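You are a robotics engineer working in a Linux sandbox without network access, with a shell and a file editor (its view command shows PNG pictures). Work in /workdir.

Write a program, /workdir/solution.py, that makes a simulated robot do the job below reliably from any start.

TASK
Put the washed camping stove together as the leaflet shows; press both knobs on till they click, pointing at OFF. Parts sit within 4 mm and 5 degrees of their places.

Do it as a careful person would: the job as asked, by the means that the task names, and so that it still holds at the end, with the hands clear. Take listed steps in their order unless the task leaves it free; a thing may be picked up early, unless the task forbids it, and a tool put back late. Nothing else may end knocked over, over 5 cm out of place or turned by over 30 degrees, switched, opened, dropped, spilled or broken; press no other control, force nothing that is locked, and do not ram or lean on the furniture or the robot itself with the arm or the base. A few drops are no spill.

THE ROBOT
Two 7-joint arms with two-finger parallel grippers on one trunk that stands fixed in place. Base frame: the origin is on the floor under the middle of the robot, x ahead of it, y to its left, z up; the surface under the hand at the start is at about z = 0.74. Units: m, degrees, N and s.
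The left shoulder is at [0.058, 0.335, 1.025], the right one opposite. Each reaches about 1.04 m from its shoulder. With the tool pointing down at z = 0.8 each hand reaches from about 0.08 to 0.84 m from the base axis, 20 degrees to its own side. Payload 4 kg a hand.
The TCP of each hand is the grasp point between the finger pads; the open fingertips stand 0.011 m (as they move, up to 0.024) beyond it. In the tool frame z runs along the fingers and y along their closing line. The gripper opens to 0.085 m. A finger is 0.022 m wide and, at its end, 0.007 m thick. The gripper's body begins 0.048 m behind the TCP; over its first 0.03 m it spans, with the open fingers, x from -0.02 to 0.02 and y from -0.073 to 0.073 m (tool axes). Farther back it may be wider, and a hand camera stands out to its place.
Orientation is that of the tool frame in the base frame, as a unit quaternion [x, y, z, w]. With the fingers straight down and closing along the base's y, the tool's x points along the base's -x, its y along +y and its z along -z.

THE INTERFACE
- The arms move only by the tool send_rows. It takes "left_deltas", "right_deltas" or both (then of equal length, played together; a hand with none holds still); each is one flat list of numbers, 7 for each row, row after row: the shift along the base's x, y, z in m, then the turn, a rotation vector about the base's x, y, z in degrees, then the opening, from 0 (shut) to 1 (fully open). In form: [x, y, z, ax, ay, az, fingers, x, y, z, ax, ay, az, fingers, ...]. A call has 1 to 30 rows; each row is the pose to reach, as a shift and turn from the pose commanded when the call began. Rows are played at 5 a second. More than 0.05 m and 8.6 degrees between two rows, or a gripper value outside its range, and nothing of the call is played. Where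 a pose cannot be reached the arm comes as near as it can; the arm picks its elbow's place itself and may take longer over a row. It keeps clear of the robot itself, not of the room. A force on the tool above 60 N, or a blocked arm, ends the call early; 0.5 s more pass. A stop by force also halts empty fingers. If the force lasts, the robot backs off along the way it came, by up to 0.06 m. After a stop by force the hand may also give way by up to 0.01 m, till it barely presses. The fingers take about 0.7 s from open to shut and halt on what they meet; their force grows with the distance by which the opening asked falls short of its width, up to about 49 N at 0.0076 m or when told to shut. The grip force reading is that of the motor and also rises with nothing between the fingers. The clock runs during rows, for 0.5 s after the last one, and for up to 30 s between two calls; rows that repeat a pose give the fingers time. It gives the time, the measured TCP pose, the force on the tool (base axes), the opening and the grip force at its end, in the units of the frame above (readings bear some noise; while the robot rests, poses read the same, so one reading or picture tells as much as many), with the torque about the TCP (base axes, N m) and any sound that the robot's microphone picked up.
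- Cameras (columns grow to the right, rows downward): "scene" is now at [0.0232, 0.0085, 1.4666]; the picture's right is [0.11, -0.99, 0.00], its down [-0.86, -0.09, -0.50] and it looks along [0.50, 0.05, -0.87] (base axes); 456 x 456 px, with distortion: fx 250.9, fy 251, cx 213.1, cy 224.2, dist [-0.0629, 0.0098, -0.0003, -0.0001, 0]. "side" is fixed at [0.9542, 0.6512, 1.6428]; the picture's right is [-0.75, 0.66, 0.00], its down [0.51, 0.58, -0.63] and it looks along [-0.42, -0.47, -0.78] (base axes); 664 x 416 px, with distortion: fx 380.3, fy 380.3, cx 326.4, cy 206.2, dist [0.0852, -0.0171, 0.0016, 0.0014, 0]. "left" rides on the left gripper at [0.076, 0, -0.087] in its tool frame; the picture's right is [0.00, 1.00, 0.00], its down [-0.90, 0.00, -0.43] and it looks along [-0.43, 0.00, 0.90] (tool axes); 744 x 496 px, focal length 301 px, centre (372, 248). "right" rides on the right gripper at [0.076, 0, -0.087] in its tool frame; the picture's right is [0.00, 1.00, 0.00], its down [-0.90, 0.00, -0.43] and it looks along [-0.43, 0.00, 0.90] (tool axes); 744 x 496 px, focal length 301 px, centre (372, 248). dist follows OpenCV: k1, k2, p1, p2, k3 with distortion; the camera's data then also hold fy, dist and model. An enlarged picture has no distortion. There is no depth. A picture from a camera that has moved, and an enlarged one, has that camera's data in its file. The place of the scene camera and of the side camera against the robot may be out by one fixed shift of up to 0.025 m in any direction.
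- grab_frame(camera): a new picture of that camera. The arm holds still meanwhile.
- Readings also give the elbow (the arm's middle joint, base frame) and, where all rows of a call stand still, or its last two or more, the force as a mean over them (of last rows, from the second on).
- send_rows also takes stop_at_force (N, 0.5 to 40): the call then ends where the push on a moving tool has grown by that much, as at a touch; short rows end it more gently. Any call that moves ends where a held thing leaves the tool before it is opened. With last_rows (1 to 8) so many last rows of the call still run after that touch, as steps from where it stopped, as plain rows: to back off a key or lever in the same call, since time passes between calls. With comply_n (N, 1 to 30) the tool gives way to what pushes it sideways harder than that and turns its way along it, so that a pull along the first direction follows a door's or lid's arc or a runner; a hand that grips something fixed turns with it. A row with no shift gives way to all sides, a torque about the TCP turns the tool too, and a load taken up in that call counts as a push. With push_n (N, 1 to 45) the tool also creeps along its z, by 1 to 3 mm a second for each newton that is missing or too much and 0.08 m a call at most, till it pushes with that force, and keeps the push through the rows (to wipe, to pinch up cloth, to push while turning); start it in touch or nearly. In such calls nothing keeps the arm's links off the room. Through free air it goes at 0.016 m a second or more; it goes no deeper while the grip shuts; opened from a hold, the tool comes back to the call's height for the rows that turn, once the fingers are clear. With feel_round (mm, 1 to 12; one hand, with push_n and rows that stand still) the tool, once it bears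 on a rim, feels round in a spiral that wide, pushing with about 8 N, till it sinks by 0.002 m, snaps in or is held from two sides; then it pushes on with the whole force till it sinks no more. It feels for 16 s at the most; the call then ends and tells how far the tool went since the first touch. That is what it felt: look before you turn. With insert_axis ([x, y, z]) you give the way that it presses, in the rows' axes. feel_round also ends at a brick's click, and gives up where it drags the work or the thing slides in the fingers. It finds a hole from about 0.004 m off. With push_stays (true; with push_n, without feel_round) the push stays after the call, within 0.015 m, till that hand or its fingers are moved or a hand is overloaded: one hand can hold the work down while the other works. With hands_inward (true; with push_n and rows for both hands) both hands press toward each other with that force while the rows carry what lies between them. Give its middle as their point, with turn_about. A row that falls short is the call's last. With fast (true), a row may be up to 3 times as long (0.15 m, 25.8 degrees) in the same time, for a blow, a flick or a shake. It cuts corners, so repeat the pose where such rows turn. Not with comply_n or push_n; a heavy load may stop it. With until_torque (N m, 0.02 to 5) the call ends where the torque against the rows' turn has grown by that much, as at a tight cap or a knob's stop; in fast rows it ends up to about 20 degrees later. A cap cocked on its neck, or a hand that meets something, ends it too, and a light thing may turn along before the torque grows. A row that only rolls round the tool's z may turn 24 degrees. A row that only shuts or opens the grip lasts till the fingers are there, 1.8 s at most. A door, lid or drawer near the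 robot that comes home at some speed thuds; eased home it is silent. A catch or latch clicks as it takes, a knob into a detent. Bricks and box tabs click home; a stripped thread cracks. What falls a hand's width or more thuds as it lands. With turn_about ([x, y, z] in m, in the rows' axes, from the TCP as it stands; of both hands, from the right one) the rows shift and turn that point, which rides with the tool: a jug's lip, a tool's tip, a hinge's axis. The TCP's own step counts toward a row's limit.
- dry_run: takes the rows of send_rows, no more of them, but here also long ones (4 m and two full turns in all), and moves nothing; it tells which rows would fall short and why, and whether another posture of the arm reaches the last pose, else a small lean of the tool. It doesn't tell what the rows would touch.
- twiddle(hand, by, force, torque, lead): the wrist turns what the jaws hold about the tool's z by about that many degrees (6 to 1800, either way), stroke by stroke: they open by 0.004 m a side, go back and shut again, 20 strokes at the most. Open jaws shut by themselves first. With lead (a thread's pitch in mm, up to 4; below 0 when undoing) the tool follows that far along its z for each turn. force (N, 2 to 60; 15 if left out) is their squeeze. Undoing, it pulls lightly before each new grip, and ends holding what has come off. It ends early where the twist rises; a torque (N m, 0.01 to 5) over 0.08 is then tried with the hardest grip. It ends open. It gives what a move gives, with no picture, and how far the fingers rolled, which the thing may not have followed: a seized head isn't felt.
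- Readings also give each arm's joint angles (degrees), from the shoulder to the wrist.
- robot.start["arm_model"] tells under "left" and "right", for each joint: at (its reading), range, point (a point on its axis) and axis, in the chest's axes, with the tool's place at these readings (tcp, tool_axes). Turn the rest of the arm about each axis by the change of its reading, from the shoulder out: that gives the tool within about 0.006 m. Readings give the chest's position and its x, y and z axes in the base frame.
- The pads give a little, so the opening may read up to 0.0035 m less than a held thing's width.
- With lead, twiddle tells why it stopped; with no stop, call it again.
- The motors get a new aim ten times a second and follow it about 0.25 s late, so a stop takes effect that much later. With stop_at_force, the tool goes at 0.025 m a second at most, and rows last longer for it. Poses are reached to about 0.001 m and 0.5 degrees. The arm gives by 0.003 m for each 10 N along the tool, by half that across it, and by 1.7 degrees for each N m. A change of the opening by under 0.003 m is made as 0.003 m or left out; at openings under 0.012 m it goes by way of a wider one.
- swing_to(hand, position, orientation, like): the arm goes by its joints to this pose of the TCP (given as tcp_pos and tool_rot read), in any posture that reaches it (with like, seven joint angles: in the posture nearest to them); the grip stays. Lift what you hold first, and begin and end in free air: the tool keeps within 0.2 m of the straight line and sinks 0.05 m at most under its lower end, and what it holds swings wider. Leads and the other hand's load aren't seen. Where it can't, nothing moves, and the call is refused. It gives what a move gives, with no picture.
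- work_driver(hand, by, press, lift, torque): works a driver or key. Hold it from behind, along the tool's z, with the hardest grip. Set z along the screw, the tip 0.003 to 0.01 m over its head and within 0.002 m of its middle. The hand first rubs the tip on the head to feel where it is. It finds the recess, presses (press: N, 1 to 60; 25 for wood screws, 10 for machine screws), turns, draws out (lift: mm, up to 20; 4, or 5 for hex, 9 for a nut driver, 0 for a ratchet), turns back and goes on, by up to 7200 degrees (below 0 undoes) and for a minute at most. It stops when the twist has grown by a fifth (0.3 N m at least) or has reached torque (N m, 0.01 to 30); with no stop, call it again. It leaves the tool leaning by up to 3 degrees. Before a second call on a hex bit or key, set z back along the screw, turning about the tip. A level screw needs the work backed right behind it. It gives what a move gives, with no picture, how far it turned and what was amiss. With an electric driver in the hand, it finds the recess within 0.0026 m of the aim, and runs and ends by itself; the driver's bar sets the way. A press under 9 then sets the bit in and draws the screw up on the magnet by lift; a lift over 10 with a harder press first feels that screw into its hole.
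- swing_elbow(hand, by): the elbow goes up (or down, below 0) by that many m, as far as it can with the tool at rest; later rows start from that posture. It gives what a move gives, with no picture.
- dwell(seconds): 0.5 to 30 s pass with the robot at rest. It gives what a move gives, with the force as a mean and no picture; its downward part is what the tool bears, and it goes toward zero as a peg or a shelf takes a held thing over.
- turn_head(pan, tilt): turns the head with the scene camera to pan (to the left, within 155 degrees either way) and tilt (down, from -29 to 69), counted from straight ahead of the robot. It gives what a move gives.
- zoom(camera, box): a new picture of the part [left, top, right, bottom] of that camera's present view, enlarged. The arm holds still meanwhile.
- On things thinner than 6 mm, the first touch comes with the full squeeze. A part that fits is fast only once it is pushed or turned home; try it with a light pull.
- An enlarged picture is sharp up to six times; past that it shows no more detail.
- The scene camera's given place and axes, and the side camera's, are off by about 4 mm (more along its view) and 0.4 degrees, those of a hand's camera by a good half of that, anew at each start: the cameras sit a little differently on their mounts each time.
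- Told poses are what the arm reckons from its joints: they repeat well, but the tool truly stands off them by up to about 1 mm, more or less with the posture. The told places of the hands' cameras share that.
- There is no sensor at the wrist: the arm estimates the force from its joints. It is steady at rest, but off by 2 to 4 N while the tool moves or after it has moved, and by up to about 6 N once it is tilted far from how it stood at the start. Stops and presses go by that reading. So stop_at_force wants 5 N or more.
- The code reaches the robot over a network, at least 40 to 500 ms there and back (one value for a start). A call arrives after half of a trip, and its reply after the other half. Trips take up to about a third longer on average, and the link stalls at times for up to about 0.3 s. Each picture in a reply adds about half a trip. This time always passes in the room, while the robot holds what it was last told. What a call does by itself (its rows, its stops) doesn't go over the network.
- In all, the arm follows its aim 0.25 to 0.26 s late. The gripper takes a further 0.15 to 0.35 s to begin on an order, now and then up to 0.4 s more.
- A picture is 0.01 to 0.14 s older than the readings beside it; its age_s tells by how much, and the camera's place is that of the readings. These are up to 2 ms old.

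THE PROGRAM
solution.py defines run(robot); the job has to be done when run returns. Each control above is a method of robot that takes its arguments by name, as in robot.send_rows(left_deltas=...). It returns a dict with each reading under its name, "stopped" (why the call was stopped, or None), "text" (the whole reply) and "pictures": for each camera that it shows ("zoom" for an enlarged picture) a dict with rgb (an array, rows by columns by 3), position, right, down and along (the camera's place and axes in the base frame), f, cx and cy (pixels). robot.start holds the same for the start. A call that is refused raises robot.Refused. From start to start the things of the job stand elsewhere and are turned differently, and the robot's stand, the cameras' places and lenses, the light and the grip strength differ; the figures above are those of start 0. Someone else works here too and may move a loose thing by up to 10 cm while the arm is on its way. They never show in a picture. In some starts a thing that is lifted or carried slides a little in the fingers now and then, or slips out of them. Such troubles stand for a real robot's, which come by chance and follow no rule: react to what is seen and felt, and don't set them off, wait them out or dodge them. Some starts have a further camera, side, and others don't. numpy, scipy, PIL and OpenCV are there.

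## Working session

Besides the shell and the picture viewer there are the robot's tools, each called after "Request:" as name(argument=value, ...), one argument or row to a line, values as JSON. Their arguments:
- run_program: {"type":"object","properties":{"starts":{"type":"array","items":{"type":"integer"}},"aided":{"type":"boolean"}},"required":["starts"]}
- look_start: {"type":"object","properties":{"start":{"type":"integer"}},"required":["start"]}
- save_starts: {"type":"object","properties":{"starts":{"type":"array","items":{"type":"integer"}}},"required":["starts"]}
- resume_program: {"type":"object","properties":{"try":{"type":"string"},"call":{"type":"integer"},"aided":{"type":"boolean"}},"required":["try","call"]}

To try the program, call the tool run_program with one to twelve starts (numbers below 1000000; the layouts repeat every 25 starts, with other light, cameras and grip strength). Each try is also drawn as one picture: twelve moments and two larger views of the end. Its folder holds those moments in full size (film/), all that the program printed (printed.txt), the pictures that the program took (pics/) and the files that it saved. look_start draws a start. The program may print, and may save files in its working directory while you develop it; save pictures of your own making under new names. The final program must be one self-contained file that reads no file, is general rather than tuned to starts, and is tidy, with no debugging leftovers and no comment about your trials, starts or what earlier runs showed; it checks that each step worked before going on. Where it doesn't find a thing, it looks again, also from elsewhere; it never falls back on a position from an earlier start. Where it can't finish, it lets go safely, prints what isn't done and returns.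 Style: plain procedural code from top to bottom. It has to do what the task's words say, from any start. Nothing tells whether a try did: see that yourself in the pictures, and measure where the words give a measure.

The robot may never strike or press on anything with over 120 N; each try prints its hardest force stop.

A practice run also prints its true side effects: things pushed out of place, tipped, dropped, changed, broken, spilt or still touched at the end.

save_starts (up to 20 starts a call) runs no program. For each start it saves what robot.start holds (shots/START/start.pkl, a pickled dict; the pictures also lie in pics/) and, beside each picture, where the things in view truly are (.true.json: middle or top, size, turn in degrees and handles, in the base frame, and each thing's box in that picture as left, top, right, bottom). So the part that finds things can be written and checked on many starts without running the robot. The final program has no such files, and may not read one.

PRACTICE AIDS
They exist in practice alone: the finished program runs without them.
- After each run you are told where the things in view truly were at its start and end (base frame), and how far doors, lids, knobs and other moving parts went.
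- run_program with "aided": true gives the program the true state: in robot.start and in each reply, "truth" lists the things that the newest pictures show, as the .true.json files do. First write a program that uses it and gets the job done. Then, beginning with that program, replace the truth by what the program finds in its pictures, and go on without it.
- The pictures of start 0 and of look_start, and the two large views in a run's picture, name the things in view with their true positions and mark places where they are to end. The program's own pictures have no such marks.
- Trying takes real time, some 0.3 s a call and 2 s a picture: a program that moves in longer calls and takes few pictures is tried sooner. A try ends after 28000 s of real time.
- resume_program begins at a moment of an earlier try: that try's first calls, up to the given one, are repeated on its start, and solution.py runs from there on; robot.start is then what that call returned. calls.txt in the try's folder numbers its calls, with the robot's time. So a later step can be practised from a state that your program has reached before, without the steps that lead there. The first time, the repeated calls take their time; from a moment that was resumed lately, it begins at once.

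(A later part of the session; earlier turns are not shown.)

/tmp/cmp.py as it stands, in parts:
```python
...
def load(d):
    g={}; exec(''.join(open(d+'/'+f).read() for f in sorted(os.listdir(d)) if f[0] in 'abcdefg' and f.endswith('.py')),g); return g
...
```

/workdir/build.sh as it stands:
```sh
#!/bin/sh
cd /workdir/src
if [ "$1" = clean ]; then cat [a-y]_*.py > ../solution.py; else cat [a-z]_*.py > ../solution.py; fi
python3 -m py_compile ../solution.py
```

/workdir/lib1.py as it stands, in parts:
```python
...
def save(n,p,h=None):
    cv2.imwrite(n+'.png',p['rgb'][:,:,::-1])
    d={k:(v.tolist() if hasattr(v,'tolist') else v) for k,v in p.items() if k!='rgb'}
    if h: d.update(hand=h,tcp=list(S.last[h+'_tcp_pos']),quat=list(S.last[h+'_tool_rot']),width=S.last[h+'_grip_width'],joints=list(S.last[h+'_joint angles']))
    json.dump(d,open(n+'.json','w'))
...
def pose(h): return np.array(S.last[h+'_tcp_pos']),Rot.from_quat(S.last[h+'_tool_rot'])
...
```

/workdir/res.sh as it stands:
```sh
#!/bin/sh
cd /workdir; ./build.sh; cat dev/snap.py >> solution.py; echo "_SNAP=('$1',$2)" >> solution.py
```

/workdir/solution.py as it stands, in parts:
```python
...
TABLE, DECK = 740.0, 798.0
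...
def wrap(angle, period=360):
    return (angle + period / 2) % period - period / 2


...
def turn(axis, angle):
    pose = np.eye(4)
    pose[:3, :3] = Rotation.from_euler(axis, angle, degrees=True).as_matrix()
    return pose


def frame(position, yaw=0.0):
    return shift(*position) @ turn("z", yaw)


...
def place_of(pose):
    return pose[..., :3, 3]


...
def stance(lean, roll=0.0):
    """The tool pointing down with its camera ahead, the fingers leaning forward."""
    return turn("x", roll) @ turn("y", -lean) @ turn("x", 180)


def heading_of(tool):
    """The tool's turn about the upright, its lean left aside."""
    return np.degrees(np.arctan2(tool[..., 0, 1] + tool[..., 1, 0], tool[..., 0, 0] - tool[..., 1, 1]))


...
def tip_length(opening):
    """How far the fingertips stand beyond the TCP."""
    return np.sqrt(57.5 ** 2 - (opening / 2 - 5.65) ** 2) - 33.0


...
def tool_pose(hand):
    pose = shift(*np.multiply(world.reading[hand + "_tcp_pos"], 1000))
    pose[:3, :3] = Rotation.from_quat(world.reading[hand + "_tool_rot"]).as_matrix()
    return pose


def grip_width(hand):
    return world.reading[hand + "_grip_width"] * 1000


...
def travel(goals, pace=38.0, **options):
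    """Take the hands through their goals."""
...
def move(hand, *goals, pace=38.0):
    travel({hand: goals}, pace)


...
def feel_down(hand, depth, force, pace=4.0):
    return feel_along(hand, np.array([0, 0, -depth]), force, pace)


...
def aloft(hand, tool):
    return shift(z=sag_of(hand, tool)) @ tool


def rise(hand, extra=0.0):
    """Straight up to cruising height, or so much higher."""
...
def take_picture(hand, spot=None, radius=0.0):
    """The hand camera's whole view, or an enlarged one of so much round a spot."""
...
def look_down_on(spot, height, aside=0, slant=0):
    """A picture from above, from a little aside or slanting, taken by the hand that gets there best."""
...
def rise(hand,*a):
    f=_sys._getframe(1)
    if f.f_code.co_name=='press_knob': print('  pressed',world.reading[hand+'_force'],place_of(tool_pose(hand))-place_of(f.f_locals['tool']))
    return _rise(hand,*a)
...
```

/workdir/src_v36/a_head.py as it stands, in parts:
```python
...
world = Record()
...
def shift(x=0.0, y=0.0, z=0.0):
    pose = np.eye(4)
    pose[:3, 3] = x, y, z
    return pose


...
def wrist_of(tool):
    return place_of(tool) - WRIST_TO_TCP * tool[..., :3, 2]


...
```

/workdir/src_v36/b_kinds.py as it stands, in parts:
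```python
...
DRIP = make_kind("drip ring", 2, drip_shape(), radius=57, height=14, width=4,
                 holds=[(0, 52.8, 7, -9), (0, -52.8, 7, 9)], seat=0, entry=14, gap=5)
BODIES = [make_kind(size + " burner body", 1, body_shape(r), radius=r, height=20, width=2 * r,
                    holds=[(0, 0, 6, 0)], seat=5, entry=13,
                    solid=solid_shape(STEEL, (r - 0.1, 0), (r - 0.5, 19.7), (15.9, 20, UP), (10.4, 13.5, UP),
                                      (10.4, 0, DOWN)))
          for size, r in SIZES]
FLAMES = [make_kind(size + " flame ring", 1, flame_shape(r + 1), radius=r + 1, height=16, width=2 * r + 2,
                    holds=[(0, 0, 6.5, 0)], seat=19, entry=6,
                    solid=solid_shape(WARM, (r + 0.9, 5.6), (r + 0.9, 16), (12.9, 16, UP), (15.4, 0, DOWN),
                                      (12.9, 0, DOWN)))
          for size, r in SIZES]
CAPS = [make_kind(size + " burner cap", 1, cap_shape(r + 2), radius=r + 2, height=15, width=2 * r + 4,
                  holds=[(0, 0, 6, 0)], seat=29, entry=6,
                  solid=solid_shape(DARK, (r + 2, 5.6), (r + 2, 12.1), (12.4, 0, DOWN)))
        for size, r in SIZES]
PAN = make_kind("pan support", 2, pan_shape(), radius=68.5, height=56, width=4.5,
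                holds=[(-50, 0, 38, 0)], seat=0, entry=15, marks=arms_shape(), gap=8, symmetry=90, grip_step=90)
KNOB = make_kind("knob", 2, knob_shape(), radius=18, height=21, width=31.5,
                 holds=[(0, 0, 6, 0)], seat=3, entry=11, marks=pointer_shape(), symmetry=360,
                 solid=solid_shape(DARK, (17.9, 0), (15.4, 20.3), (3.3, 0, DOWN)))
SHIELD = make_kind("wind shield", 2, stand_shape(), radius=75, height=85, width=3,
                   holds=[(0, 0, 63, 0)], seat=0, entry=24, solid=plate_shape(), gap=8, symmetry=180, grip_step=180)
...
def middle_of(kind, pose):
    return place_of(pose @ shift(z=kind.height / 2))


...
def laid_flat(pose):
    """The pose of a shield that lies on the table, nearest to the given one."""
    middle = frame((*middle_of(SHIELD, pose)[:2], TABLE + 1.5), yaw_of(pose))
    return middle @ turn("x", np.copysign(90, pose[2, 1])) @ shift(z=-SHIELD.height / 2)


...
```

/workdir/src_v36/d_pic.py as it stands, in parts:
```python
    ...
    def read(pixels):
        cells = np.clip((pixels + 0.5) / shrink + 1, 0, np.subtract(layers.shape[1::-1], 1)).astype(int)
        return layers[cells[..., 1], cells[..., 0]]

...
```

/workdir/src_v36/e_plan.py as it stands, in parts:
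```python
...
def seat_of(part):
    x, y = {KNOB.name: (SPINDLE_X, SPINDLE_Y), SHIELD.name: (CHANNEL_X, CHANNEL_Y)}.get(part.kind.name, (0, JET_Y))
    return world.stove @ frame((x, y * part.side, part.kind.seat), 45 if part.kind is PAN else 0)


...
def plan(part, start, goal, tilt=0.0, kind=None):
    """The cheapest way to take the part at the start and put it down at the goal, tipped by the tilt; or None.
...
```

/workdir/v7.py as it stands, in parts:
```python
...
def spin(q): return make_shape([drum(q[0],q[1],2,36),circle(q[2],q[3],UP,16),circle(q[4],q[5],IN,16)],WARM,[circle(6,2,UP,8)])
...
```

Request:
run_program(
  starts=[537],
  aided=true,
)

```text
start 537: the program ran to its end; ended at 597 s after 367 calls; force stops 0; side effects: none; picture: runs/041_start537/film.png
truly, at the start (base frame, m): drip ring middle [0.531, 0.355, 0.747], turned -95.0 degrees; large burner body middle [0.412, 0.317, 0.75], turned -47.0 degrees; large flame ring middle [0.495, -0.115, 0.748], turned 176.0 degrees; large burner cap middle [0.529, 0.562, 0.747], turned -180.0 degrees; pan support middle [0.695, 0.35, 0.768], turned -110.0 degrees; wind shield middle [0.701, 0.474, 0.786], turned -91.0 degrees; drip ring middle [0.494, -0.243, 0.747], turned -163.0 degrees; small burner body middle [0.448, 0.039, 0.75], turned -103.0 degrees; small flame ring middle [0.416, -0.104, 0.748], turned -86.0 degrees; small burner cap middle [0.58, -0.41, 0.747], turned -98.0 degrees; pan support middle [0.695, -0.25, 0.768], turned -70.0 degrees; wind shield middle [0.711, -0.401, 0.786], turned -89.0 degrees; stove knob middle [0.455, 0.19, 0.75], turned -147.0 degrees; stove knob middle [0.439, 0.119, 0.75], turned 162.0 degrees; camping stove middle [0.658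, 0.05, 0.781], turned -90.0 degrees; shield stand middle [0.701, 0.474, 0.755], turned -91.0 degrees
truly, at the end (base frame, m): drip ring middle [0.674, 0.144, 0.805], turned -115.0 degrees; large burner body middle [0.675, 0.145, 0.813], turned -67.0 degrees; large flame ring middle [0.675, 0.146, 0.825], turned 166.0 degrees; large burner cap middle [0.675, 0.145, 0.835], turned 144.0 degrees; pan support middle [0.675, 0.145, 0.826], turned 180.0 degrees; wind shield middle [0.665, 0.236, 0.84], turned -90.0 degrees; drip ring middle [0.674, -0.045, 0.805], turned -138.0 degrees; small burner body middle [0.674, -0.045, 0.813], turned -133.0 degrees; small flame ring middle [0.675, -0.046, 0.825], turned -73.0 degrees; small burner cap middle [0.675, -0.045, 0.835], turned -68.0 degrees; pan support middle [0.675, -0.045, 0.826], turned 0.0 degrees; wind shield middle [0.665, -0.136, 0.84], turned -90.0 degrees; stove knob middle [0.57, 0.082, 0.811], turned -90.0 degrees; stove knob middle [0.57, 0.018, 0.811], turned -90.0 degrees
The stove is put together.
JOINTS [-32.9  -2.2 -27.2  42.8 -17.8  13.4 -39.7] [ 45.1  58.3  54.3 134.3  23.6  85.2  68. ]
END t=597 cpu=24
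```

```bash
cd /workdir; sed -n 262,346p runs/040_start537/calls.txt | tr '\n' ';'; echo; ls runs/040_start537/pics | tail -150 | tr '\n' ' '; ls runs/040_start537/film; cat dev/snap.py; cat dev/drop.py
```

```text
262 434.2 s send_rows;263 435.9 s send_rows;264 437.5 s send_rows;265 437.7 s zoom;266 440.9 s send_rows;267 442.8 s send_rows;268 443.9 s send_rows;269 444.9 s send_rows;270 446.0 s send_rows;271 447.1 s send_rows;272 448.2 s send_rows;273 449.2 s send_rows;274 450.3 s send_rows;275 451.4 s send_rows;276 452.4 s send_rows;277 453.9 s send_rows;278 455.0 s send_rows;279 455.2 s zoom;280 459.2 s send_rows;281 460.5 s send_rows;282 460.7 s zoom;283 462.0 s send_rows;284 464.2 s send_rows;285 465.9 s send_rows;286 468.2 s send_rows;287 470.9 s send_rows;288 471.0 s zoom;289 473.2 s send_rows;290 474.3 s send_rows;291 475.4 s send_rows;292 476.5 s send_rows;293 479.4 s send_rows;294 480.9 s send_rows;295 482.4 s send_rows;296 483.8 s send_rows;297 484.0 s zoom;298 488.5 s send_rows;299 492.1 s send_rows;300 493.6 s send_rows;301 493.8 s zoom;302 495.1 s send_rows;303 496.1 s send_rows;304 498.4 s send_rows;305 500.3 s send_rows;306 502.7 s send_rows;307 504.9 s send_rows;308 506.5 s dwell;309 508.4 s send_rows;310 508.6 s grab_frame;311 510.6 s send_rows;312 510.8 s grab_frame;313 513.1 s send_rows;314 513.2 s grab_frame;315 519.6 s send_rows;316 519.8 s grab_frame;317 520.0 s zoom;318 524.7 s send_rows;319 526.9 s send_rows;320 529.4 s send_rows;321 531.2 s send_rows;322 536.7 s send_rows;323 542.1 s send_rows;324 544.6 s send_rows;325 547.1 s send_rows;326 548.2 s send_rows;327 549.2 s send_rows;328 551.1 s send_rows;329 551.3 s grab_frame;330 553.1 s send_rows;331 553.2 s grab_frame;332 555.0 s send_rows;333 555.2 s grab_frame;334 561.4 s send_rows;335 561.6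 s grab_frame;336 561.9 s zoom;337 569.2 s send_rows;338 571.7 s send_rows;339 573.9 s send_rows;340 574.8 s send_rows;341 577.0 s send_rows;342 579.0 s send_rows;343 583.1 s send_rows;344 589.1 s send_rows;345 591.7 s send_rows;346 593.0 s send_rows;
321_zoom.json 321_zoom.png 324_zoom.json 324_zoom.png 331_zoom.json 331_zoom.png 340_zoom.json 340_zoom.png 345_zoom.json 345_zoom.png 354_right.json 354_right.png 356_right.json 356_right.png 358_right.json 358_right.png 361_right.json 361_right.png 362_zoom.json 362_zoom.png 375_right.json 375_right.png 377_right.json 377_right.png 379_right.json 379_right.png 381_right.json 381_right.png 382_zoom.json 382_zoom.png 395_right.json 395_right.png 397_right.json 397_right.png 399_right.json 399_right.png 401_right.json 401_right.png 402_zoom.json 402_zoom.png 406_right.json 406_right.png 408_right.json 408_right.png 410_right.json 410_right.png 412_right.json 412_right.png 413_zoom.json 413_zoom.png 416_right.json 416_right.png 418_right.json 418_right.png 420_right.json 420_right.png 422_right.json 422_right.png 423_zoom.json 423_zoom.png 427_right.json 427_right.png 429_right.json 429_right.png 431_right.json 431_right.png 433_right.json 433_right.png 434_zoom.json 434_zoom.png 437_right.json 437_right.png 439_right.json 439_right.png 444_right.json 444_right.png 446_right.json 446_right.png 447_zoom.json 447_zoom.png 451_right.json 451_right.png 453_right.json 453_right.png 455_right.json 455_right.png 457_right.json 457_right.png 458_zoom.json 458_zoom.png 461_right.json 461_right.png 463_right.json 463_right.png 465_right.json 465_right.png 467_right.json 467_right.png 468_zoom.json 468_zoom.png 471_right.json 471_right.png 474_right.json 474_right.png 479_right.json 479_right.png 481_right.json 481_right.png 482_zoom.json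 482_zoom.png 485_right.json 485_right.png 487_right.json 487_right.png 489_right.json 489_right.png 491_right.json 491_right.png 492_zoom.json 492_zoom.png 495_right.json 495_right.png 498_right.json 498_right.png 500_right.json 500_right.png 502_right.json 502_right.png 503_zoom.json 503_zoom.png 506_right.json 506_right.png 508_right.json 508_right.png 513_right.json 513_right.png 515_right.json 515_right.png 516_zoom.json 516_zoom.png 519_right.json 519_right.png 521_right.json 521_right.png 524_right.json 524_right.png 526_right.json 526_right.png 527_zoom.json 527_zoom.png 00_0s.png
01_39s.png
02_63s.png
03_100s.png
04_142s.png
05_200s.png
06_249s.png
07_352s.png
08_488s.png
09_643s.png
10_716s.png
11_803s.png


_set_up=set_up
def set_up(robot):
    robot.start=dict(robot.start); robot.start['pictures']=_pk.load(open('/workdir/shots/0/start.pkl','rb'))['pictures']
    if 'arm_model' not in robot.start: robot.start['arm_model']=_pk.load(open('/workdir/shots/0/start.pkl','rb'))['arm_model']
    _set_up(robot)
    s=_pk.load(open('/workdir/runs/%s/snap%04d.pkl'%_SNAP,'rb')); _calls[0]=_SNAP[1]
    for p,v in zip(world.parts,s.pop('parts')): vars(p).update(v)
    vars(world).update(s); _sv[0]=True
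_sv=[False]; _survey=survey
def survey():
    if _sv[0]: _sv[0]=False; return
    _survey()


_rng=np.random.default_rng(int(abs(1e6*np.sin(_time.time()*1e3))))
_take2=take; _had=set()
def take(part,choose):
    way=_take2(part,choose); way.fall=1e9
    i=[p is part for p in world.parts].index(True)
    if i not in _had and _rng.random()<_P[i//2]: way.fall=_rng.uniform(*_RANGE)
    _had.add(i); return way
_play=play
def play(paths,**options):
    way=world.carried
    if not way or way.hand not in paths or options or not hasattr(way,'fall'): return _play(paths,**options)
    hand=way.hand; poses=paths[hand]; start=tool_pose(hand)
    d=np.cumsum(norm(np.diff([place_of(p) for p in [start]+poses],axis=0),axis=1))
    if d[-1]<way.fall:
        way.fall-=d[-1]; return _play(paths)
    k=int(np.argmax(d>=way.fall)); way.fall=1e9; poses=(poses+poses[-1:]*3)[:min(k+3,30)]; numbers=[]
    for i,pose in enumerate(poses):
        rotation = Rotation.from_matrix(pose[:3, :3] @ start[:3, :3].T).as_rotvec(degrees=True)
        numbers += [*(place_of(pose) - place_of(start)) / 1000, *rotation, 0 if i<k else min(way.part.kind.width+14,85)/85]
    world.reading=world.robot.send_rows(**{hand+'_deltas':[float(v) for v in numbers]})
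    _play({hand:[tool_pose(hand)]*5})
    print('DROP',name_of(way.part),place_of(inv(world.stove)@tool_pose(hand)@way.held).round())
    return 'the held thing left the tool'
```

```bash
cd /workdir; python3 - <<'E'
from PIL import Image
d='runs/040_start537/pics/'
n=['356_right','361_right','377_right','382_zoom']
im=Image.new('RGB',(1488,992))
for i,k in enumerate(n): im.paste(Image.open(d+k+'.png').convert('RGB').resize((744,496)),(744*(i%2),496*(i//2)))
im.save('m.png')
E
grep -e '-- call' runs/041_start537/log.txt | tail -4; ls runs/041_start537/snap*|tail -3; grep stove runs/041_start537/log.txt | head -3
```

```text
-- call 238 knob (left)
-- call 279 knob (right)
-- call 315 wind shield (left)
-- call 333 wind shield (right)
runs/041_start537/snap0279.pkl
runs/041_start537/snap0315.pkl
runs/041_start537/snap0333.pkl
stove True (array([673.9,  49.2, 798. ]), np.float64(0.02), np.float64(-283.0)) [np.float32(0.21), np.float32(0.16)]
The stove is put together.
```

View /workdir/m.png

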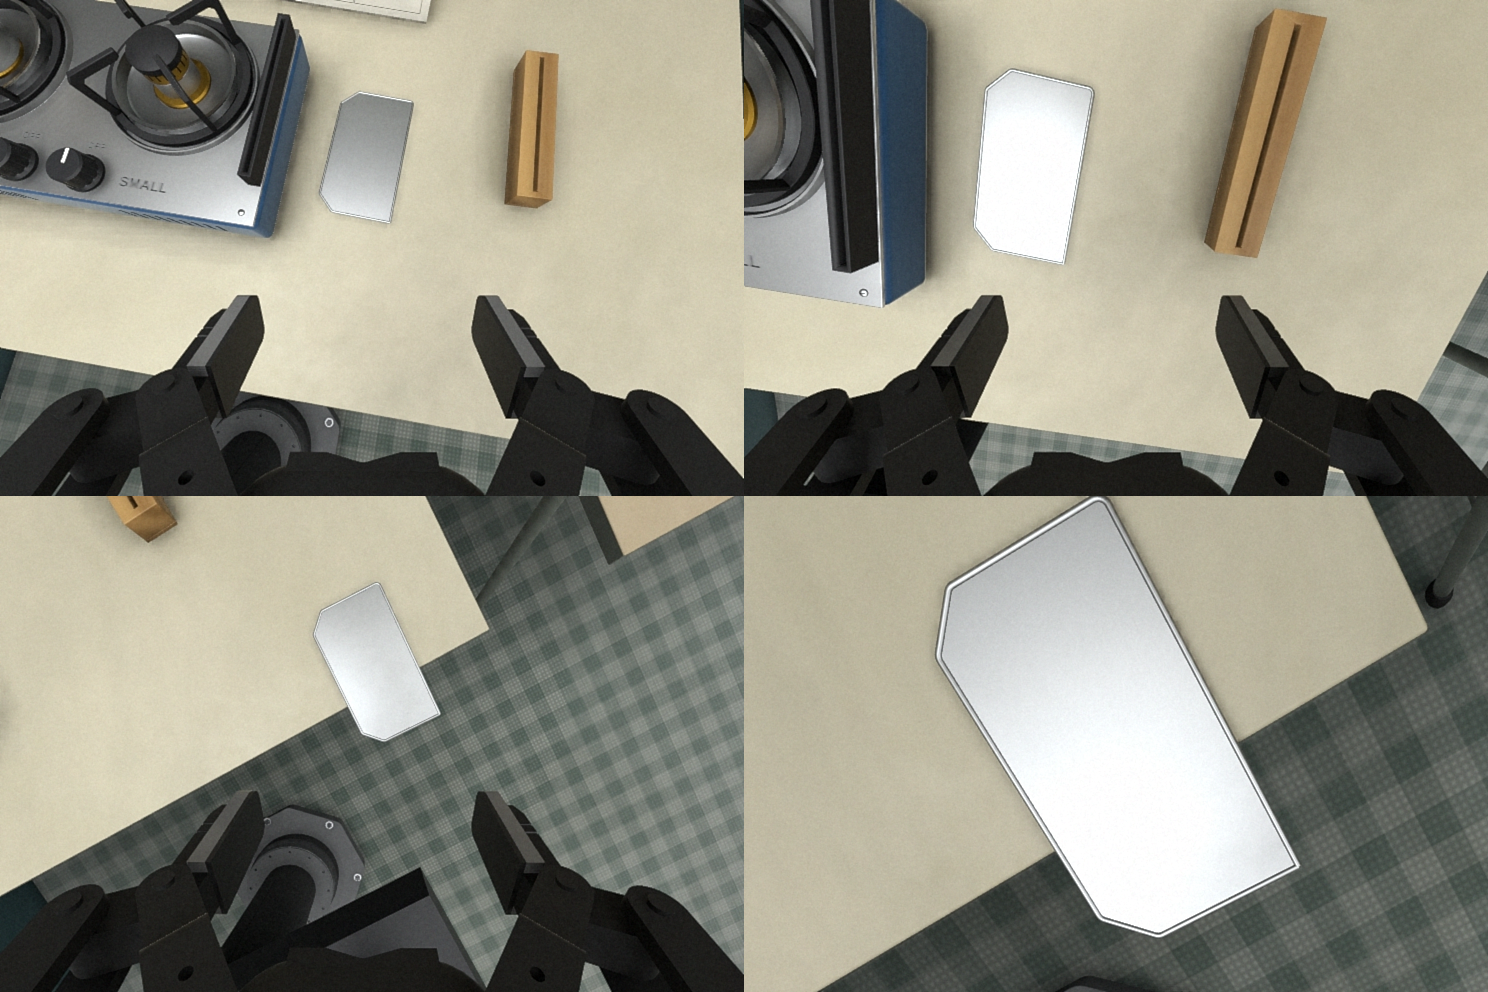

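```bash
cd /workdir; python3 - <<'E'
import pickle,numpy as np,os,sys,types
s=pickle.load(open('runs/041_start537/snap0333.pkl','rb'))
print(s.keys()); print(s['parts'][-1], s['opening'], s['table_edge'])
p=s['parts'][-1]; T=np.eye(4); T[:3,3]=(660,-230,830); p['pose']=None; p['last_seen']=T
s['opening']={'left':85.,'right':15.}
pickle.dump(s,open('runs/040_start537/snap0308.pkl','wb'))
E
./res.sh 040_start537 308; echo "MOST_TRIES=6" >> solution.py
```

```text
dict_keys(['opening', 'wrist_sense', 'camera', 'stove', 'table_edge', 'carried', 'leaflet_edges', 'awkward', 'parts'])
{'side': -1, 'pose': array([[ 9.99943191e-01,  1.06589804e-02,  0.00000000e+00,
         7.12998922e+02],
       [-1.06589804e-02,  9.99943191e-01,  0.00000000e+00,
        -3.98714110e+02],
       [ 0.00000000e+00,  0.00000000e+00,  1.00000000e+00,
         7.44006360e+02],
       [ 0.00000000e+00,  0.00000000e+00,  0.00000000e+00,
         1.00000000e+00]]), 'last_seen': None, 'home': array([[ 9.99943191e-01,  1.06589804e-02,  0.00000000e+00,
         7.12998922e+02],
       [-1.06589804e-02,  9.99943191e-01,  0.00000000e+00,
        -3.98714110e+02],
       [ 0.00000000e+00,  0.00000000e+00,  1.00000000e+00,
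         7.44006360e+02],
       [ 0.00000000e+00,  0.00000000e+00,  0.00000000e+00,
         1.00000000e+00]]), 'done': False, 'tries': 1} {'left': 13, 'right': 13} 390.94521851444284
```

Request:
resume_program(
  try="040_start537",
  call=308,
  aided=true,
)

```text
start 537: the program ran to its end; ended at 583 s after 34 calls; force stops 0; side effects: none; picture: runs/042_start537/film.png
truly, at the start (base frame, m): drip ring middle [0.531, 0.355, 0.747], turned -95.0 degrees; large burner body middle [0.412, 0.317, 0.75], turned -47.0 degrees; large flame ring middle [0.495, -0.115, 0.748], turned 176.0 degrees; large burner cap middle [0.529, 0.562, 0.747], turned -180.0 degrees; pan support middle [0.695, 0.35, 0.768], turned -110.0 degrees; wind shield middle [0.701, 0.474, 0.786], turned -91.0 degrees; drip ring middle [0.494, -0.243, 0.747], turned -163.0 degrees; small burner body middle [0.448, 0.039, 0.75], turned -103.0 degrees; small flame ring middle [0.416, -0.104, 0.748], turned -86.0 degrees; small burner cap middle [0.58, -0.41, 0.747], turned -98.0 degrees; pan support middle [0.695, -0.25, 0.768], turned -70.0 degrees; wind shield middle [0.711, -0.401, 0.786], turned -89.0 degrees; stove knob middle [0.455, 0.19, 0.75], turned -147.0 degrees; stove knob middle [0.439, 0.119, 0.75], turned 162.0 degrees; camping stove middle [0.658, 0.05, 0.781], turned -90.0 degrees; shield stand middle [0.701, 0.474, 0.755], turned -91.0 degrees
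truly, at the end (base frame, m): drip ring middle [0.673, 0.145, 0.805], turned -114.0 degrees; large burner body middle [0.675, 0.145, 0.813], turned -64.0 degrees; large flame ring middle [0.675, 0.144, 0.825], turned 175.0 degrees; large burner cap middle [0.674, 0.143, 0.835], turned 130.0 degrees; pan support middle [0.674, 0.144, 0.826], turned 180.0 degrees; wind shield middle [0.664, 0.236, 0.84], turned -90.0 degrees; drip ring middle [0.675, -0.045, 0.805], turned -133.0 degrees; small burner body middle [0.674, -0.045, 0.813], turned -133.0 degrees; small flame ring middle [0.675, -0.044, 0.825], turned -96.0 degrees; small burner cap middle [0.675, -0.044, 0.835], turned -68.0 degrees; pan support middle [0.676, -0.044, 0.826], turned 0.0 degrees; wind shield middle [0.414, -0.526, 0.741], turned -173.0 degrees; stove knob middle [0.57, 0.082, 0.811], turned -90.0 degrees; stove knob middle [0.57, 0.018, 0.811], turned -90.0 degrees; shield stand middle [0.711, -0.401, 0.755], turned -88.0 degrees
Not done: wind shield (right)
JOINTS [ -36.3   -4.9   -0.7   58.  -175.2    5.6  -25.4] [ 99.5  57.4  60.5 137.3   5.7  77.8  74.9]
END t=583 cpu=15
```

```bash
cd /workdir; ls runs | tail -3; cat runs/042_start537/log.txt; tail -3 solution.py; diff -r src src_v36 && echo same
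```

```text
040_start547
041_start537
042_start537
-- call 308 wind shield (right)
found #002 ws [ 713. -403.]
  tumbled wind shield err [ 3.7  0.2 -1. ] yaw 0.0 tilt 93.2/90
  confirm #004 q0.83 stray [ -14. -321.  -57.] err [ 1.  -3.1  0.5] yaw 0.2 tilt 90.0/90
-- call 317 wind shield (right)
== slide (np.float64(24.7), [[-246.0, -100.0], [-246.0, -300.0]])
  down in slide_to_edge True [ 0.1 -0.3 -0.2] F [0.4, -0.6, 0.1]
-- call 326 wind shield (right)
found #007 ws MISSING
  tumbled wind shield err [-0.7 -1.6 -0.4] yaw 80.5 tilt 88.5/90
  confirm #009 q0.89 stray [-261. -619.  -57.] err [ 0.6 -1.   0.5] yaw 81.1 tilt 90.0/90
-- call 336 wind shield (right)
== wind shield (right) t=561 ('left', 'lean 35', 'cost 17.5') TILT 90 goal 0
   SHORT ["left hand out of reach, approached as far as the arm can: row 8 (row 8: the arm would meet the robot's body; short by 0.02 m and 2.0 degrees)"] [('left', [96.3, 41.8, 40.9, 123.8, -175.1, 45.3, 60.1], array([ 356., -243.,  955.]))]
The wind shield (right): the left arm fell short of its goal
-- call 338 wind shield (right)
== wind shield (right) t=572 ('left', 'lean 45', 'cost 32.5') TILT 90 goal 0
   SHORT ["left hand out of reach, approached as far as the arm can: row 1 (row 1: the arm would meet the robot's body; short by 0.015 m and 1.0 degrees)"] [('left', [96.3, 41.8, 40.8, 123.8, -175.2, 45.2, 60.1], array([ 356., -243.,  955.]))]
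The wind shield (right): the left arm fell short of its goal
Giving up on the wind shield (right).
Not done: wind shield (right)
JOINTS [ -36.3   -4.9   -0.7   58.  -175.2    5.6  -25.4] [ 99.5  57.4  60.5 137.3   5.7  77.8  74.9]
END t=583 cpu=15
    _survey()
_SNAP=('040_start537',308)
MOST_TRIES=6
same
```

```bash
cd /workdir; cat > s1.py <<'E'
import pickle,glob
exec(''.join(open(f).read() for f in sorted(glob.glob('/workdir/src/[a-y]_*.py'))))
np.set_printoptions(suppress=True,precision=0,linewidth=200)
def load(run,n):
    s=pickle.load(open('/workdir/runs/%s/snap%04d.pkl'%(run,n),'rb'))
    pairs = ([DRIP] * 2, BODIES, FLAMES, CAPS, [PAN] * 2, [KNOB] * 2, [SHIELD] * 2)
    world.parts=[Record(kind=k,**v) for k,v in zip([k for p in pairs for k in p],s.pop('parts'))]
    vars(world).update(s)
if __name__=='__main__':
    load('042_start537',317); part=world.parts[-1]; print(part.pose.round(2))
    forward = world.table_edge + 24 - middle_of(SHIELD, part.pose)[0]
    for along in range(-360,901,60):
        end=shift(forward,along)@laid_flat(part.pose); w=plan(part,end,seat_of(part))
        print(along,middle_of(SHIELD,end),w and (w.hand,w.lean,w.hold,round(w.cost,1),wrist_of(end@w.grasp),wrist_of(w.goal@w.spin@w.grasp)))
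E
python3 s1.py; python3 - <<'E'
import pickle
s=pickle.load(open('/workdir/shots/0/start.pkl','rb')); import pprint; pprint.pprint(s['arm_model'],width=200)
E
```

```text
[[  -1.   -0.    0.  660.]
 [   0.   -0.    1. -272.]
 [   0.    1.    0.  742.]
 [   0.    0.    0.    1.]]
-360 [ 415. -589.  742.] ('left', 35, (-56, 0, 58), np.float64(18.7), array([ 181., -290.,  742.]), array([ 420., -137., 1132.]))
-300 [ 415. -529.  742.] ('left', 35, (-56, 0, 58), np.float64(17.6), array([ 181., -230.,  742.]), array([ 420., -137., 1132.]))
-240 [ 415. -469.  742.] None
-180 [ 415. -409.  742.] None
-120 [ 415. -349.  742.] None
-60 [ 415. -289.  742.] None
0 [ 415. -229.  742.] None
60 [ 415. -169.  742.] None
120 [ 415. -109.  742.] None
180 [415. -49. 742.] None
240 [415.  11. 742.] None
300 [415.  71. 742.] None
360 [415. 131. 742.] None
420 [415. 191. 742.] None
480 [415. 251. 742.] None
540 [415. 311. 742.] ('left', 35, (-56, 0, 58), np.float64(10.1), array([181., 610., 742.]), array([ 420., -137., 1132.]))
600 [415. 371. 742.] ('left', 35, (-56, 0, 58), np.float64(10.1), array([181., 670., 742.]), array([ 420., -137., 1132.]))
660 [415. 431. 742.] ('left', 35, (-56, 0, 58), np.float64(10.2), array([181., 730., 742.]), array([ 420., -137., 1132.]))
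720 [415. 491. 742.] ('left', 40, (-56, 0, 58), np.float64(13.7), array([157., 774., 742.]), array([ 397., -137., 1115.]))
780 [415. 551. 742.] ('left', 50, (-56, 0, 58), np.float64(24.9), array([115., 795., 742.]), array([ 356., -137., 1075.]))
840 [415. 611. 742.] ('left', 60, (-56, 0, 58), np.float64(43.7), array([ 80., 810., 742.]), array([ 322., -137., 1029.]))
900 [415. 671. 742.] ('left', 65, (-56, 0, 58), np.float64(57.1), array([ 65., 845., 742.]), array([ 309., -137., 1004.]))
{'left': {'at': [-18.01, 26.61, -47.6, 85.0, 19.75, 77.1, 148.7],
          'axis': [[0.0, 0.0, -1.0], [-0.3091, 0.951, 0.0], [0.4259, 0.1384, 0.8941], [0.4195, 0.8454, -0.3307], [0.8357, -0.5019, -0.2229], [0.5146, 0.8574, -0.0015], [-0.0004, -0.0015, -1.0]],
          'point': [[0.06, 0.33, -0.1284], [0.0583, 0.3351, 0.0], [0.146, 0.3703, 0.1881], [0.2329, 0.394, 0.3783], [0.4044, 0.284, 0.334], [0.4929, 0.2307, 0.3103], [0.4927, 0.2303, 0.1429]],
          'range': [[-175.0, 175.0], [-126.0, 126.0], [-175.0, 175.0], [2.0, 145.0], [-175.0, 175.0], [-117.0, 117.0], [-175.0, 175.0]],
          'slides': [False, False, False, False, False, False, False],
          'tcp': [0.4926, 0.2301, 0.0008],
          'tool_axes': [[-1.0, -0.0058, 0.0004], [-0.0058, 1.0, -0.0015], [-0.0004, -0.0015, -1.0]]},
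 'right': {'at': [-9.44, 18.77, -46.87, 85.31, 13.74, 81.74, 142.19],
           'axis': [[0.0, 0.0, 1.0], [0.164, 0.9865, 0.0], [-0.3174, 0.0528, -0.9468], [-0.5696, 0.7877, 0.2348], [-0.7816, -0.6074, 0.1419], [-0.6137, 0.7895, -0.0004], [-0.0016, -0.0008, 1.0]],
           'point': [[0.06, -0.33, -0.1284],
                     [0.0591, -0.3353, 0.0],
                     [0.1249, -0.3527, 0.1992],
                     [0.188, -0.3588, 0.3999],
                     [0.3473, -0.2271, 0.3718],
                     [0.43, -0.1627, 0.3568],
                     [0.4301, -0.1624, 0.1893]],
           'range': [[-175.0, 175.0], [-126.0, 126.0], [-175.0, 175.0], [2.0, 145.0], [-175.0, 175.0], [-117.0, 117.0], [-175.0, 175.0]],
           'slides': [False, False, False, False, False, False, False],
           'tcp': [0.4304, -0.1623, 0.0473],
           'tool_axes': [[-1.0, -0.0009, -0.0016], [-0.0009, 1.0, 0.0008], [0.0016, 0.0008, -1.0]]}}
```

```bash
cd /workdir; cat > dev/turnprobe.py <<'E'

def _where():
    take_picture('right')
    t=[t for t in world.truth if t['name']=='wind shield' and t['centre'][2]<0.76]
    return t and (np.array(t[0]['centre'])*1e3,t[0]['yaw'])
def work_through():
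    hand='right'
    look_down_on(np.array([660,-229,740.]),260); c,yaw=_where(); print('start',c,yaw)
    world.opening[hand]=0
    t=frame((c[0],c[1],TABLE+2+tip_length(0)),0)@stance(0)
    move(hand,aloft(hand,t)); move(hand,shift(z=12)@t,pace=25); feel_down(hand,24,8); p=tool_pose(hand)
    travel({hand:[shift(0,-40)@p,shift(-170,-40)@p]},12,push_n=12); rise(hand)
    for opening,force,angle in ((0,12,40),(40,12,-40),(70,12,40),(70,20,-60),(70,12,60)):
        look_down_on(np.array([490,-269,740.]),260); c,yaw=_where(); print('before',c,yaw)
        world.opening[hand]=opening
        t=frame((c[0],c[1],TABLE+2+tip_length(opening)),wrap(yaw+90,180))@stance(0)
        move(hand,aloft(hand,t)); move(hand,shift(z=12)@t,pace=25); feel_down(hand,24,8); p=tool_pose(hand)
        travel({hand:[shift(*place_of(p))@turn('z',angle)@shift(*-place_of(p))@p]},12,push_n=force)
        print(opening,force,angle,'turned',wrap(heading_of(tool_pose(hand))-heading_of(p)),world.reading['right_force'],world.reading['right_torque'],grip_width(hand),place_of(tool_pose(hand))-place_of(p)); rise(hand)
    look_down_on(np.array([490,-269,740.]),260); print('after',_where())
E
./res.sh 040_start537 308; cat dev/turnprobe.py >> solution.py
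```

```text
(no output)
```

Request:
resume_program(
  try="040_start537",
  call=308,
  aided=true,
)

```text
start 537: the program ran to its end; ended at 575 s after 40 calls; force stops 0; side effects: none; picture: runs/043_start537/film.png
truly, at the start (base frame, m): drip ring middle [0.531, 0.355, 0.747], turned -95.0 degrees; large burner body middle [0.412, 0.317, 0.75], turned -47.0 degrees; large flame ring middle [0.495, -0.115, 0.748], turned 176.0 degrees; large burner cap middle [0.529, 0.562, 0.747], turned -180.0 degrees; pan support middle [0.695, 0.35, 0.768], turned -110.0 degrees; wind shield middle [0.701, 0.474, 0.786], turned -91.0 degrees; drip ring middle [0.494, -0.243, 0.747], turned -163.0 degrees; small burner body middle [0.448, 0.039, 0.75], turned -103.0 degrees; small flame ring middle [0.416, -0.104, 0.748], turned -86.0 degrees; small burner cap middle [0.58, -0.41, 0.747], turned -98.0 degrees; pan support middle [0.695, -0.25, 0.768], turned -70.0 degrees; wind shield middle [0.711, -0.401, 0.786], turned -89.0 degrees; stove knob middle [0.455, 0.19, 0.75], turned -147.0 degrees; stove knob middle [0.439, 0.119, 0.75], turned 162.0 degrees; camping stove middle [0.658, 0.05, 0.781], turned -90.0 degrees; shield stand middle [0.701, 0.474, 0.755], turned -91.0 degrees
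truly, at the end (base frame, m): drip ring middle [0.673, 0.145, 0.805], turned -114.0 degrees; large burner body middle [0.675, 0.145, 0.813], turned -64.0 degrees; large flame ring middle [0.675, 0.144, 0.825], turned 175.0 degrees; large burner cap middle [0.674, 0.143, 0.835], turned 130.0 degrees; pan support middle [0.674, 0.144, 0.826], turned 180.0 degrees; wind shield middle [0.664, 0.236, 0.84], turned -90.0 degrees; drip ring middle [0.675, -0.045, 0.805], turned -133.0 degrees; small burner body middle [0.674, -0.045, 0.813], turned -133.0 degrees; small flame ring middle [0.675, -0.044, 0.825], turned -96.0 degrees; small burner cap middle [0.675, -0.044, 0.835], turned -68.0 degrees; pan support middle [0.676, -0.044, 0.826], turned 0.0 degrees; wind shield middle [0.489, -0.268, 0.741], turned -81.0 degrees; stove knob middle [0.57, 0.082, 0.811], turned -90.0 degrees; stove knob middle [0.57, 0.018, 0.811], turned -90.0 degrees
Not done: wind shield (right)
JOINTS [-23.7   6.8  -2.9  58.1 -19.6  29.9 -39.7] [ 24.7  56.8  23.2 121.8   1.6  76.7  29.4]
END t=574 cpu=1
```

```bash
cd /workdir; cp solution_v36.py solution.py; cat runs/043_start537/log.txt
```

```text
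start [ 660. -226.  741.] -92.0
before [ 490. -265.  741.] -92.0
0 12 40 turned 39.75999086763531 [-1.1, -2.2, 13.6] [0.13, -0.18, -0.11] 0.0 [ 2.   0.2 -0.2]
before [ 490. -266.  741.] -92.0
40 12 -40 turned -39.519025209053524 [0.3, -2.6, 11.9] [-0.17, 0.23, 0.03] 40.300000000000004 [ 2.8 -1.  -0.4]
before [ 490. -265.  741.] -92.0
70 12 40 turned 39.8745473342089 [-2.0, 0.2, 12.6] [-0.03, -0.01, -0.23] 67.3 [2.8 1.3 0.9]
   STOPPED stopped in row 3 (right hand): the held thing left the tool; the commanded pose is now the measured one 568.3 [('right', array([ 490., -266.,  797.]))]
stopped in row 3 (right hand): the held thing left the tool; the commanded pose is now the measured one
Not done: wind shield (right)
JOINTS [-23.7   6.8  -2.9  58.1 -19.6  29.9 -39.7] [ 24.7  56.8  23.2 121.8   1.6  76.7  29.4]
END t=574 cpu=1
```

```bash
cd /workdir; sed -i 's/((0,12,40),(40,12,-40),(70,12,40),(70,20,-60),(70,12,60))/((85,12,40),(85,6,-40),(65,12,40),(85,20,-40),(85,12,60))/; s/wrap(yaw+90,180))@stance(0)/wrap(yaw+(0 if angle>0 else -1)+40*np.sign(angle),180)-40*np.sign(angle))@stance(0)/' dev/turnprobe.py; ./res.sh 040_start537 308; cat dev/turnprobe.py >> solution.py; grep -n "t=frame" dev/turnprobe.py
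```

```text
10:    t=frame((c[0],c[1],TABLE+2+tip_length(0)),0)@stance(0)
16:        t=frame((c[0],c[1],TABLE+2+tip_length(opening)),wrap(yaw+(0 if angle>0 else -1)+40*np.sign(angle),180)-40*np.sign(angle))@stance(0)
```

Request:
resume_program(
  try="040_start537",
  call=308,
  aided=true,
)

```text
start 537: the program ran to its end; ended at 585 s after 40 calls; force stops 0; side effects: none; picture: runs/044_start537/film.png
truly, at the start (base frame, m): drip ring middle [0.531, 0.355, 0.747], turned -95.0 degrees; large burner body middle [0.412, 0.317, 0.75], turned -47.0 degrees; large flame ring middle [0.495, -0.115, 0.748], turned 176.0 degrees; large burner cap middle [0.529, 0.562, 0.747], turned -180.0 degrees; pan support middle [0.695, 0.35, 0.768], turned -110.0 degrees; wind shield middle [0.701, 0.474, 0.786], turned -91.0 degrees; drip ring middle [0.494, -0.243, 0.747], turned -163.0 degrees; small burner body middle [0.448, 0.039, 0.75], turned -103.0 degrees; small flame ring middle [0.416, -0.104, 0.748], turned -86.0 degrees; small burner cap middle [0.58, -0.41, 0.747], turned -98.0 degrees; pan support middle [0.695, -0.25, 0.768], turned -70.0 degrees; wind shield middle [0.711, -0.401, 0.786], turned -89.0 degrees; stove knob middle [0.455, 0.19, 0.75], turned -147.0 degrees; stove knob middle [0.439, 0.119, 0.75], turned 162.0 degrees; camping stove middle [0.658, 0.05, 0.781], turned -90.0 degrees; shield stand middle [0.701, 0.474, 0.755], turned -91.0 degrees
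truly, at the end (base frame, m): drip ring middle [0.673, 0.145, 0.805], turned -114.0 degrees; large burner body middle [0.675, 0.145, 0.813], turned -64.0 degrees; large flame ring middle [0.675, 0.144, 0.825], turned 175.0 degrees; large burner cap middle [0.674, 0.143, 0.835], turned 130.0 degrees; pan support middle [0.674, 0.144, 0.826], turned 180.0 degrees; wind shield middle [0.664, 0.236, 0.84], turned -90.0 degrees; drip ring middle [0.675, -0.045, 0.805], turned -133.0 degrees; small burner body middle [0.674, -0.045, 0.813], turned -133.0 degrees; small flame ring middle [0.675, -0.044, 0.825], turned -96.0 degrees; small burner cap middle [0.675, -0.044, 0.835], turned -68.0 degrees; pan support middle [0.676, -0.044, 0.826], turned 0.0 degrees; wind shield middle [0.498, -0.263, 0.741], turned -74.0 degrees; stove knob middle [0.57, 0.082, 0.811], turned -90.0 degrees; stove knob middle [0.57, 0.018, 0.811], turned -90.0 degrees
Not done: wind shield (right)
JOINTS [-23.7   6.8 -18.   57.6 -32.9  29.6 -81.6] [ 34.3  56.7  37.5 121.7  16.9  77.3 105.2]
END t=585 cpu=1
```

```bash
cd /workdir; cp solution_v36.py solution.py; cat runs/044_start537/log.txt
```

```text
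start [ 660. -226.  741.] -92.0
before [ 490. -266.  741.] -92.0
85 12 40 turned 39.22467379997468 [-0.7, -0.6, 12.0] [-0.04, 0.07, -0.17] 85.8 [ 2.  -0.6 -0.3]
before [ 493. -267.  741.] -57.0
85 6 -40 turned -40.02897928973411 [0.1, -2.0, 6.2] [0.23, 0.04, 0.29] 85.5 [0.4 0.1 0. ]
before [ 493. -262.  741.] -77.0
65 12 40 turned 39.58472730854086 [-0.1, -0.4, 12.7] [-0.13, 0.36, -0.17] 62.5 [ 1.9 -0.1 -0.5]
   STOPPED stopped in row 3 (right hand): the held thing left the tool; the commanded pose is now the measured one 579.0 [('right', array([ 492., -262.,  798.]))]
stopped in row 3 (right hand): the held thing left the tool; the commanded pose is now the measured one
Not done: wind shield (right)
JOINTS [-23.7   6.8 -18.   57.6 -32.9  29.6 -81.6] [ 34.3  56.7  37.5 121.7  16.9  77.3 105.2]
END t=585 cpu=1
```

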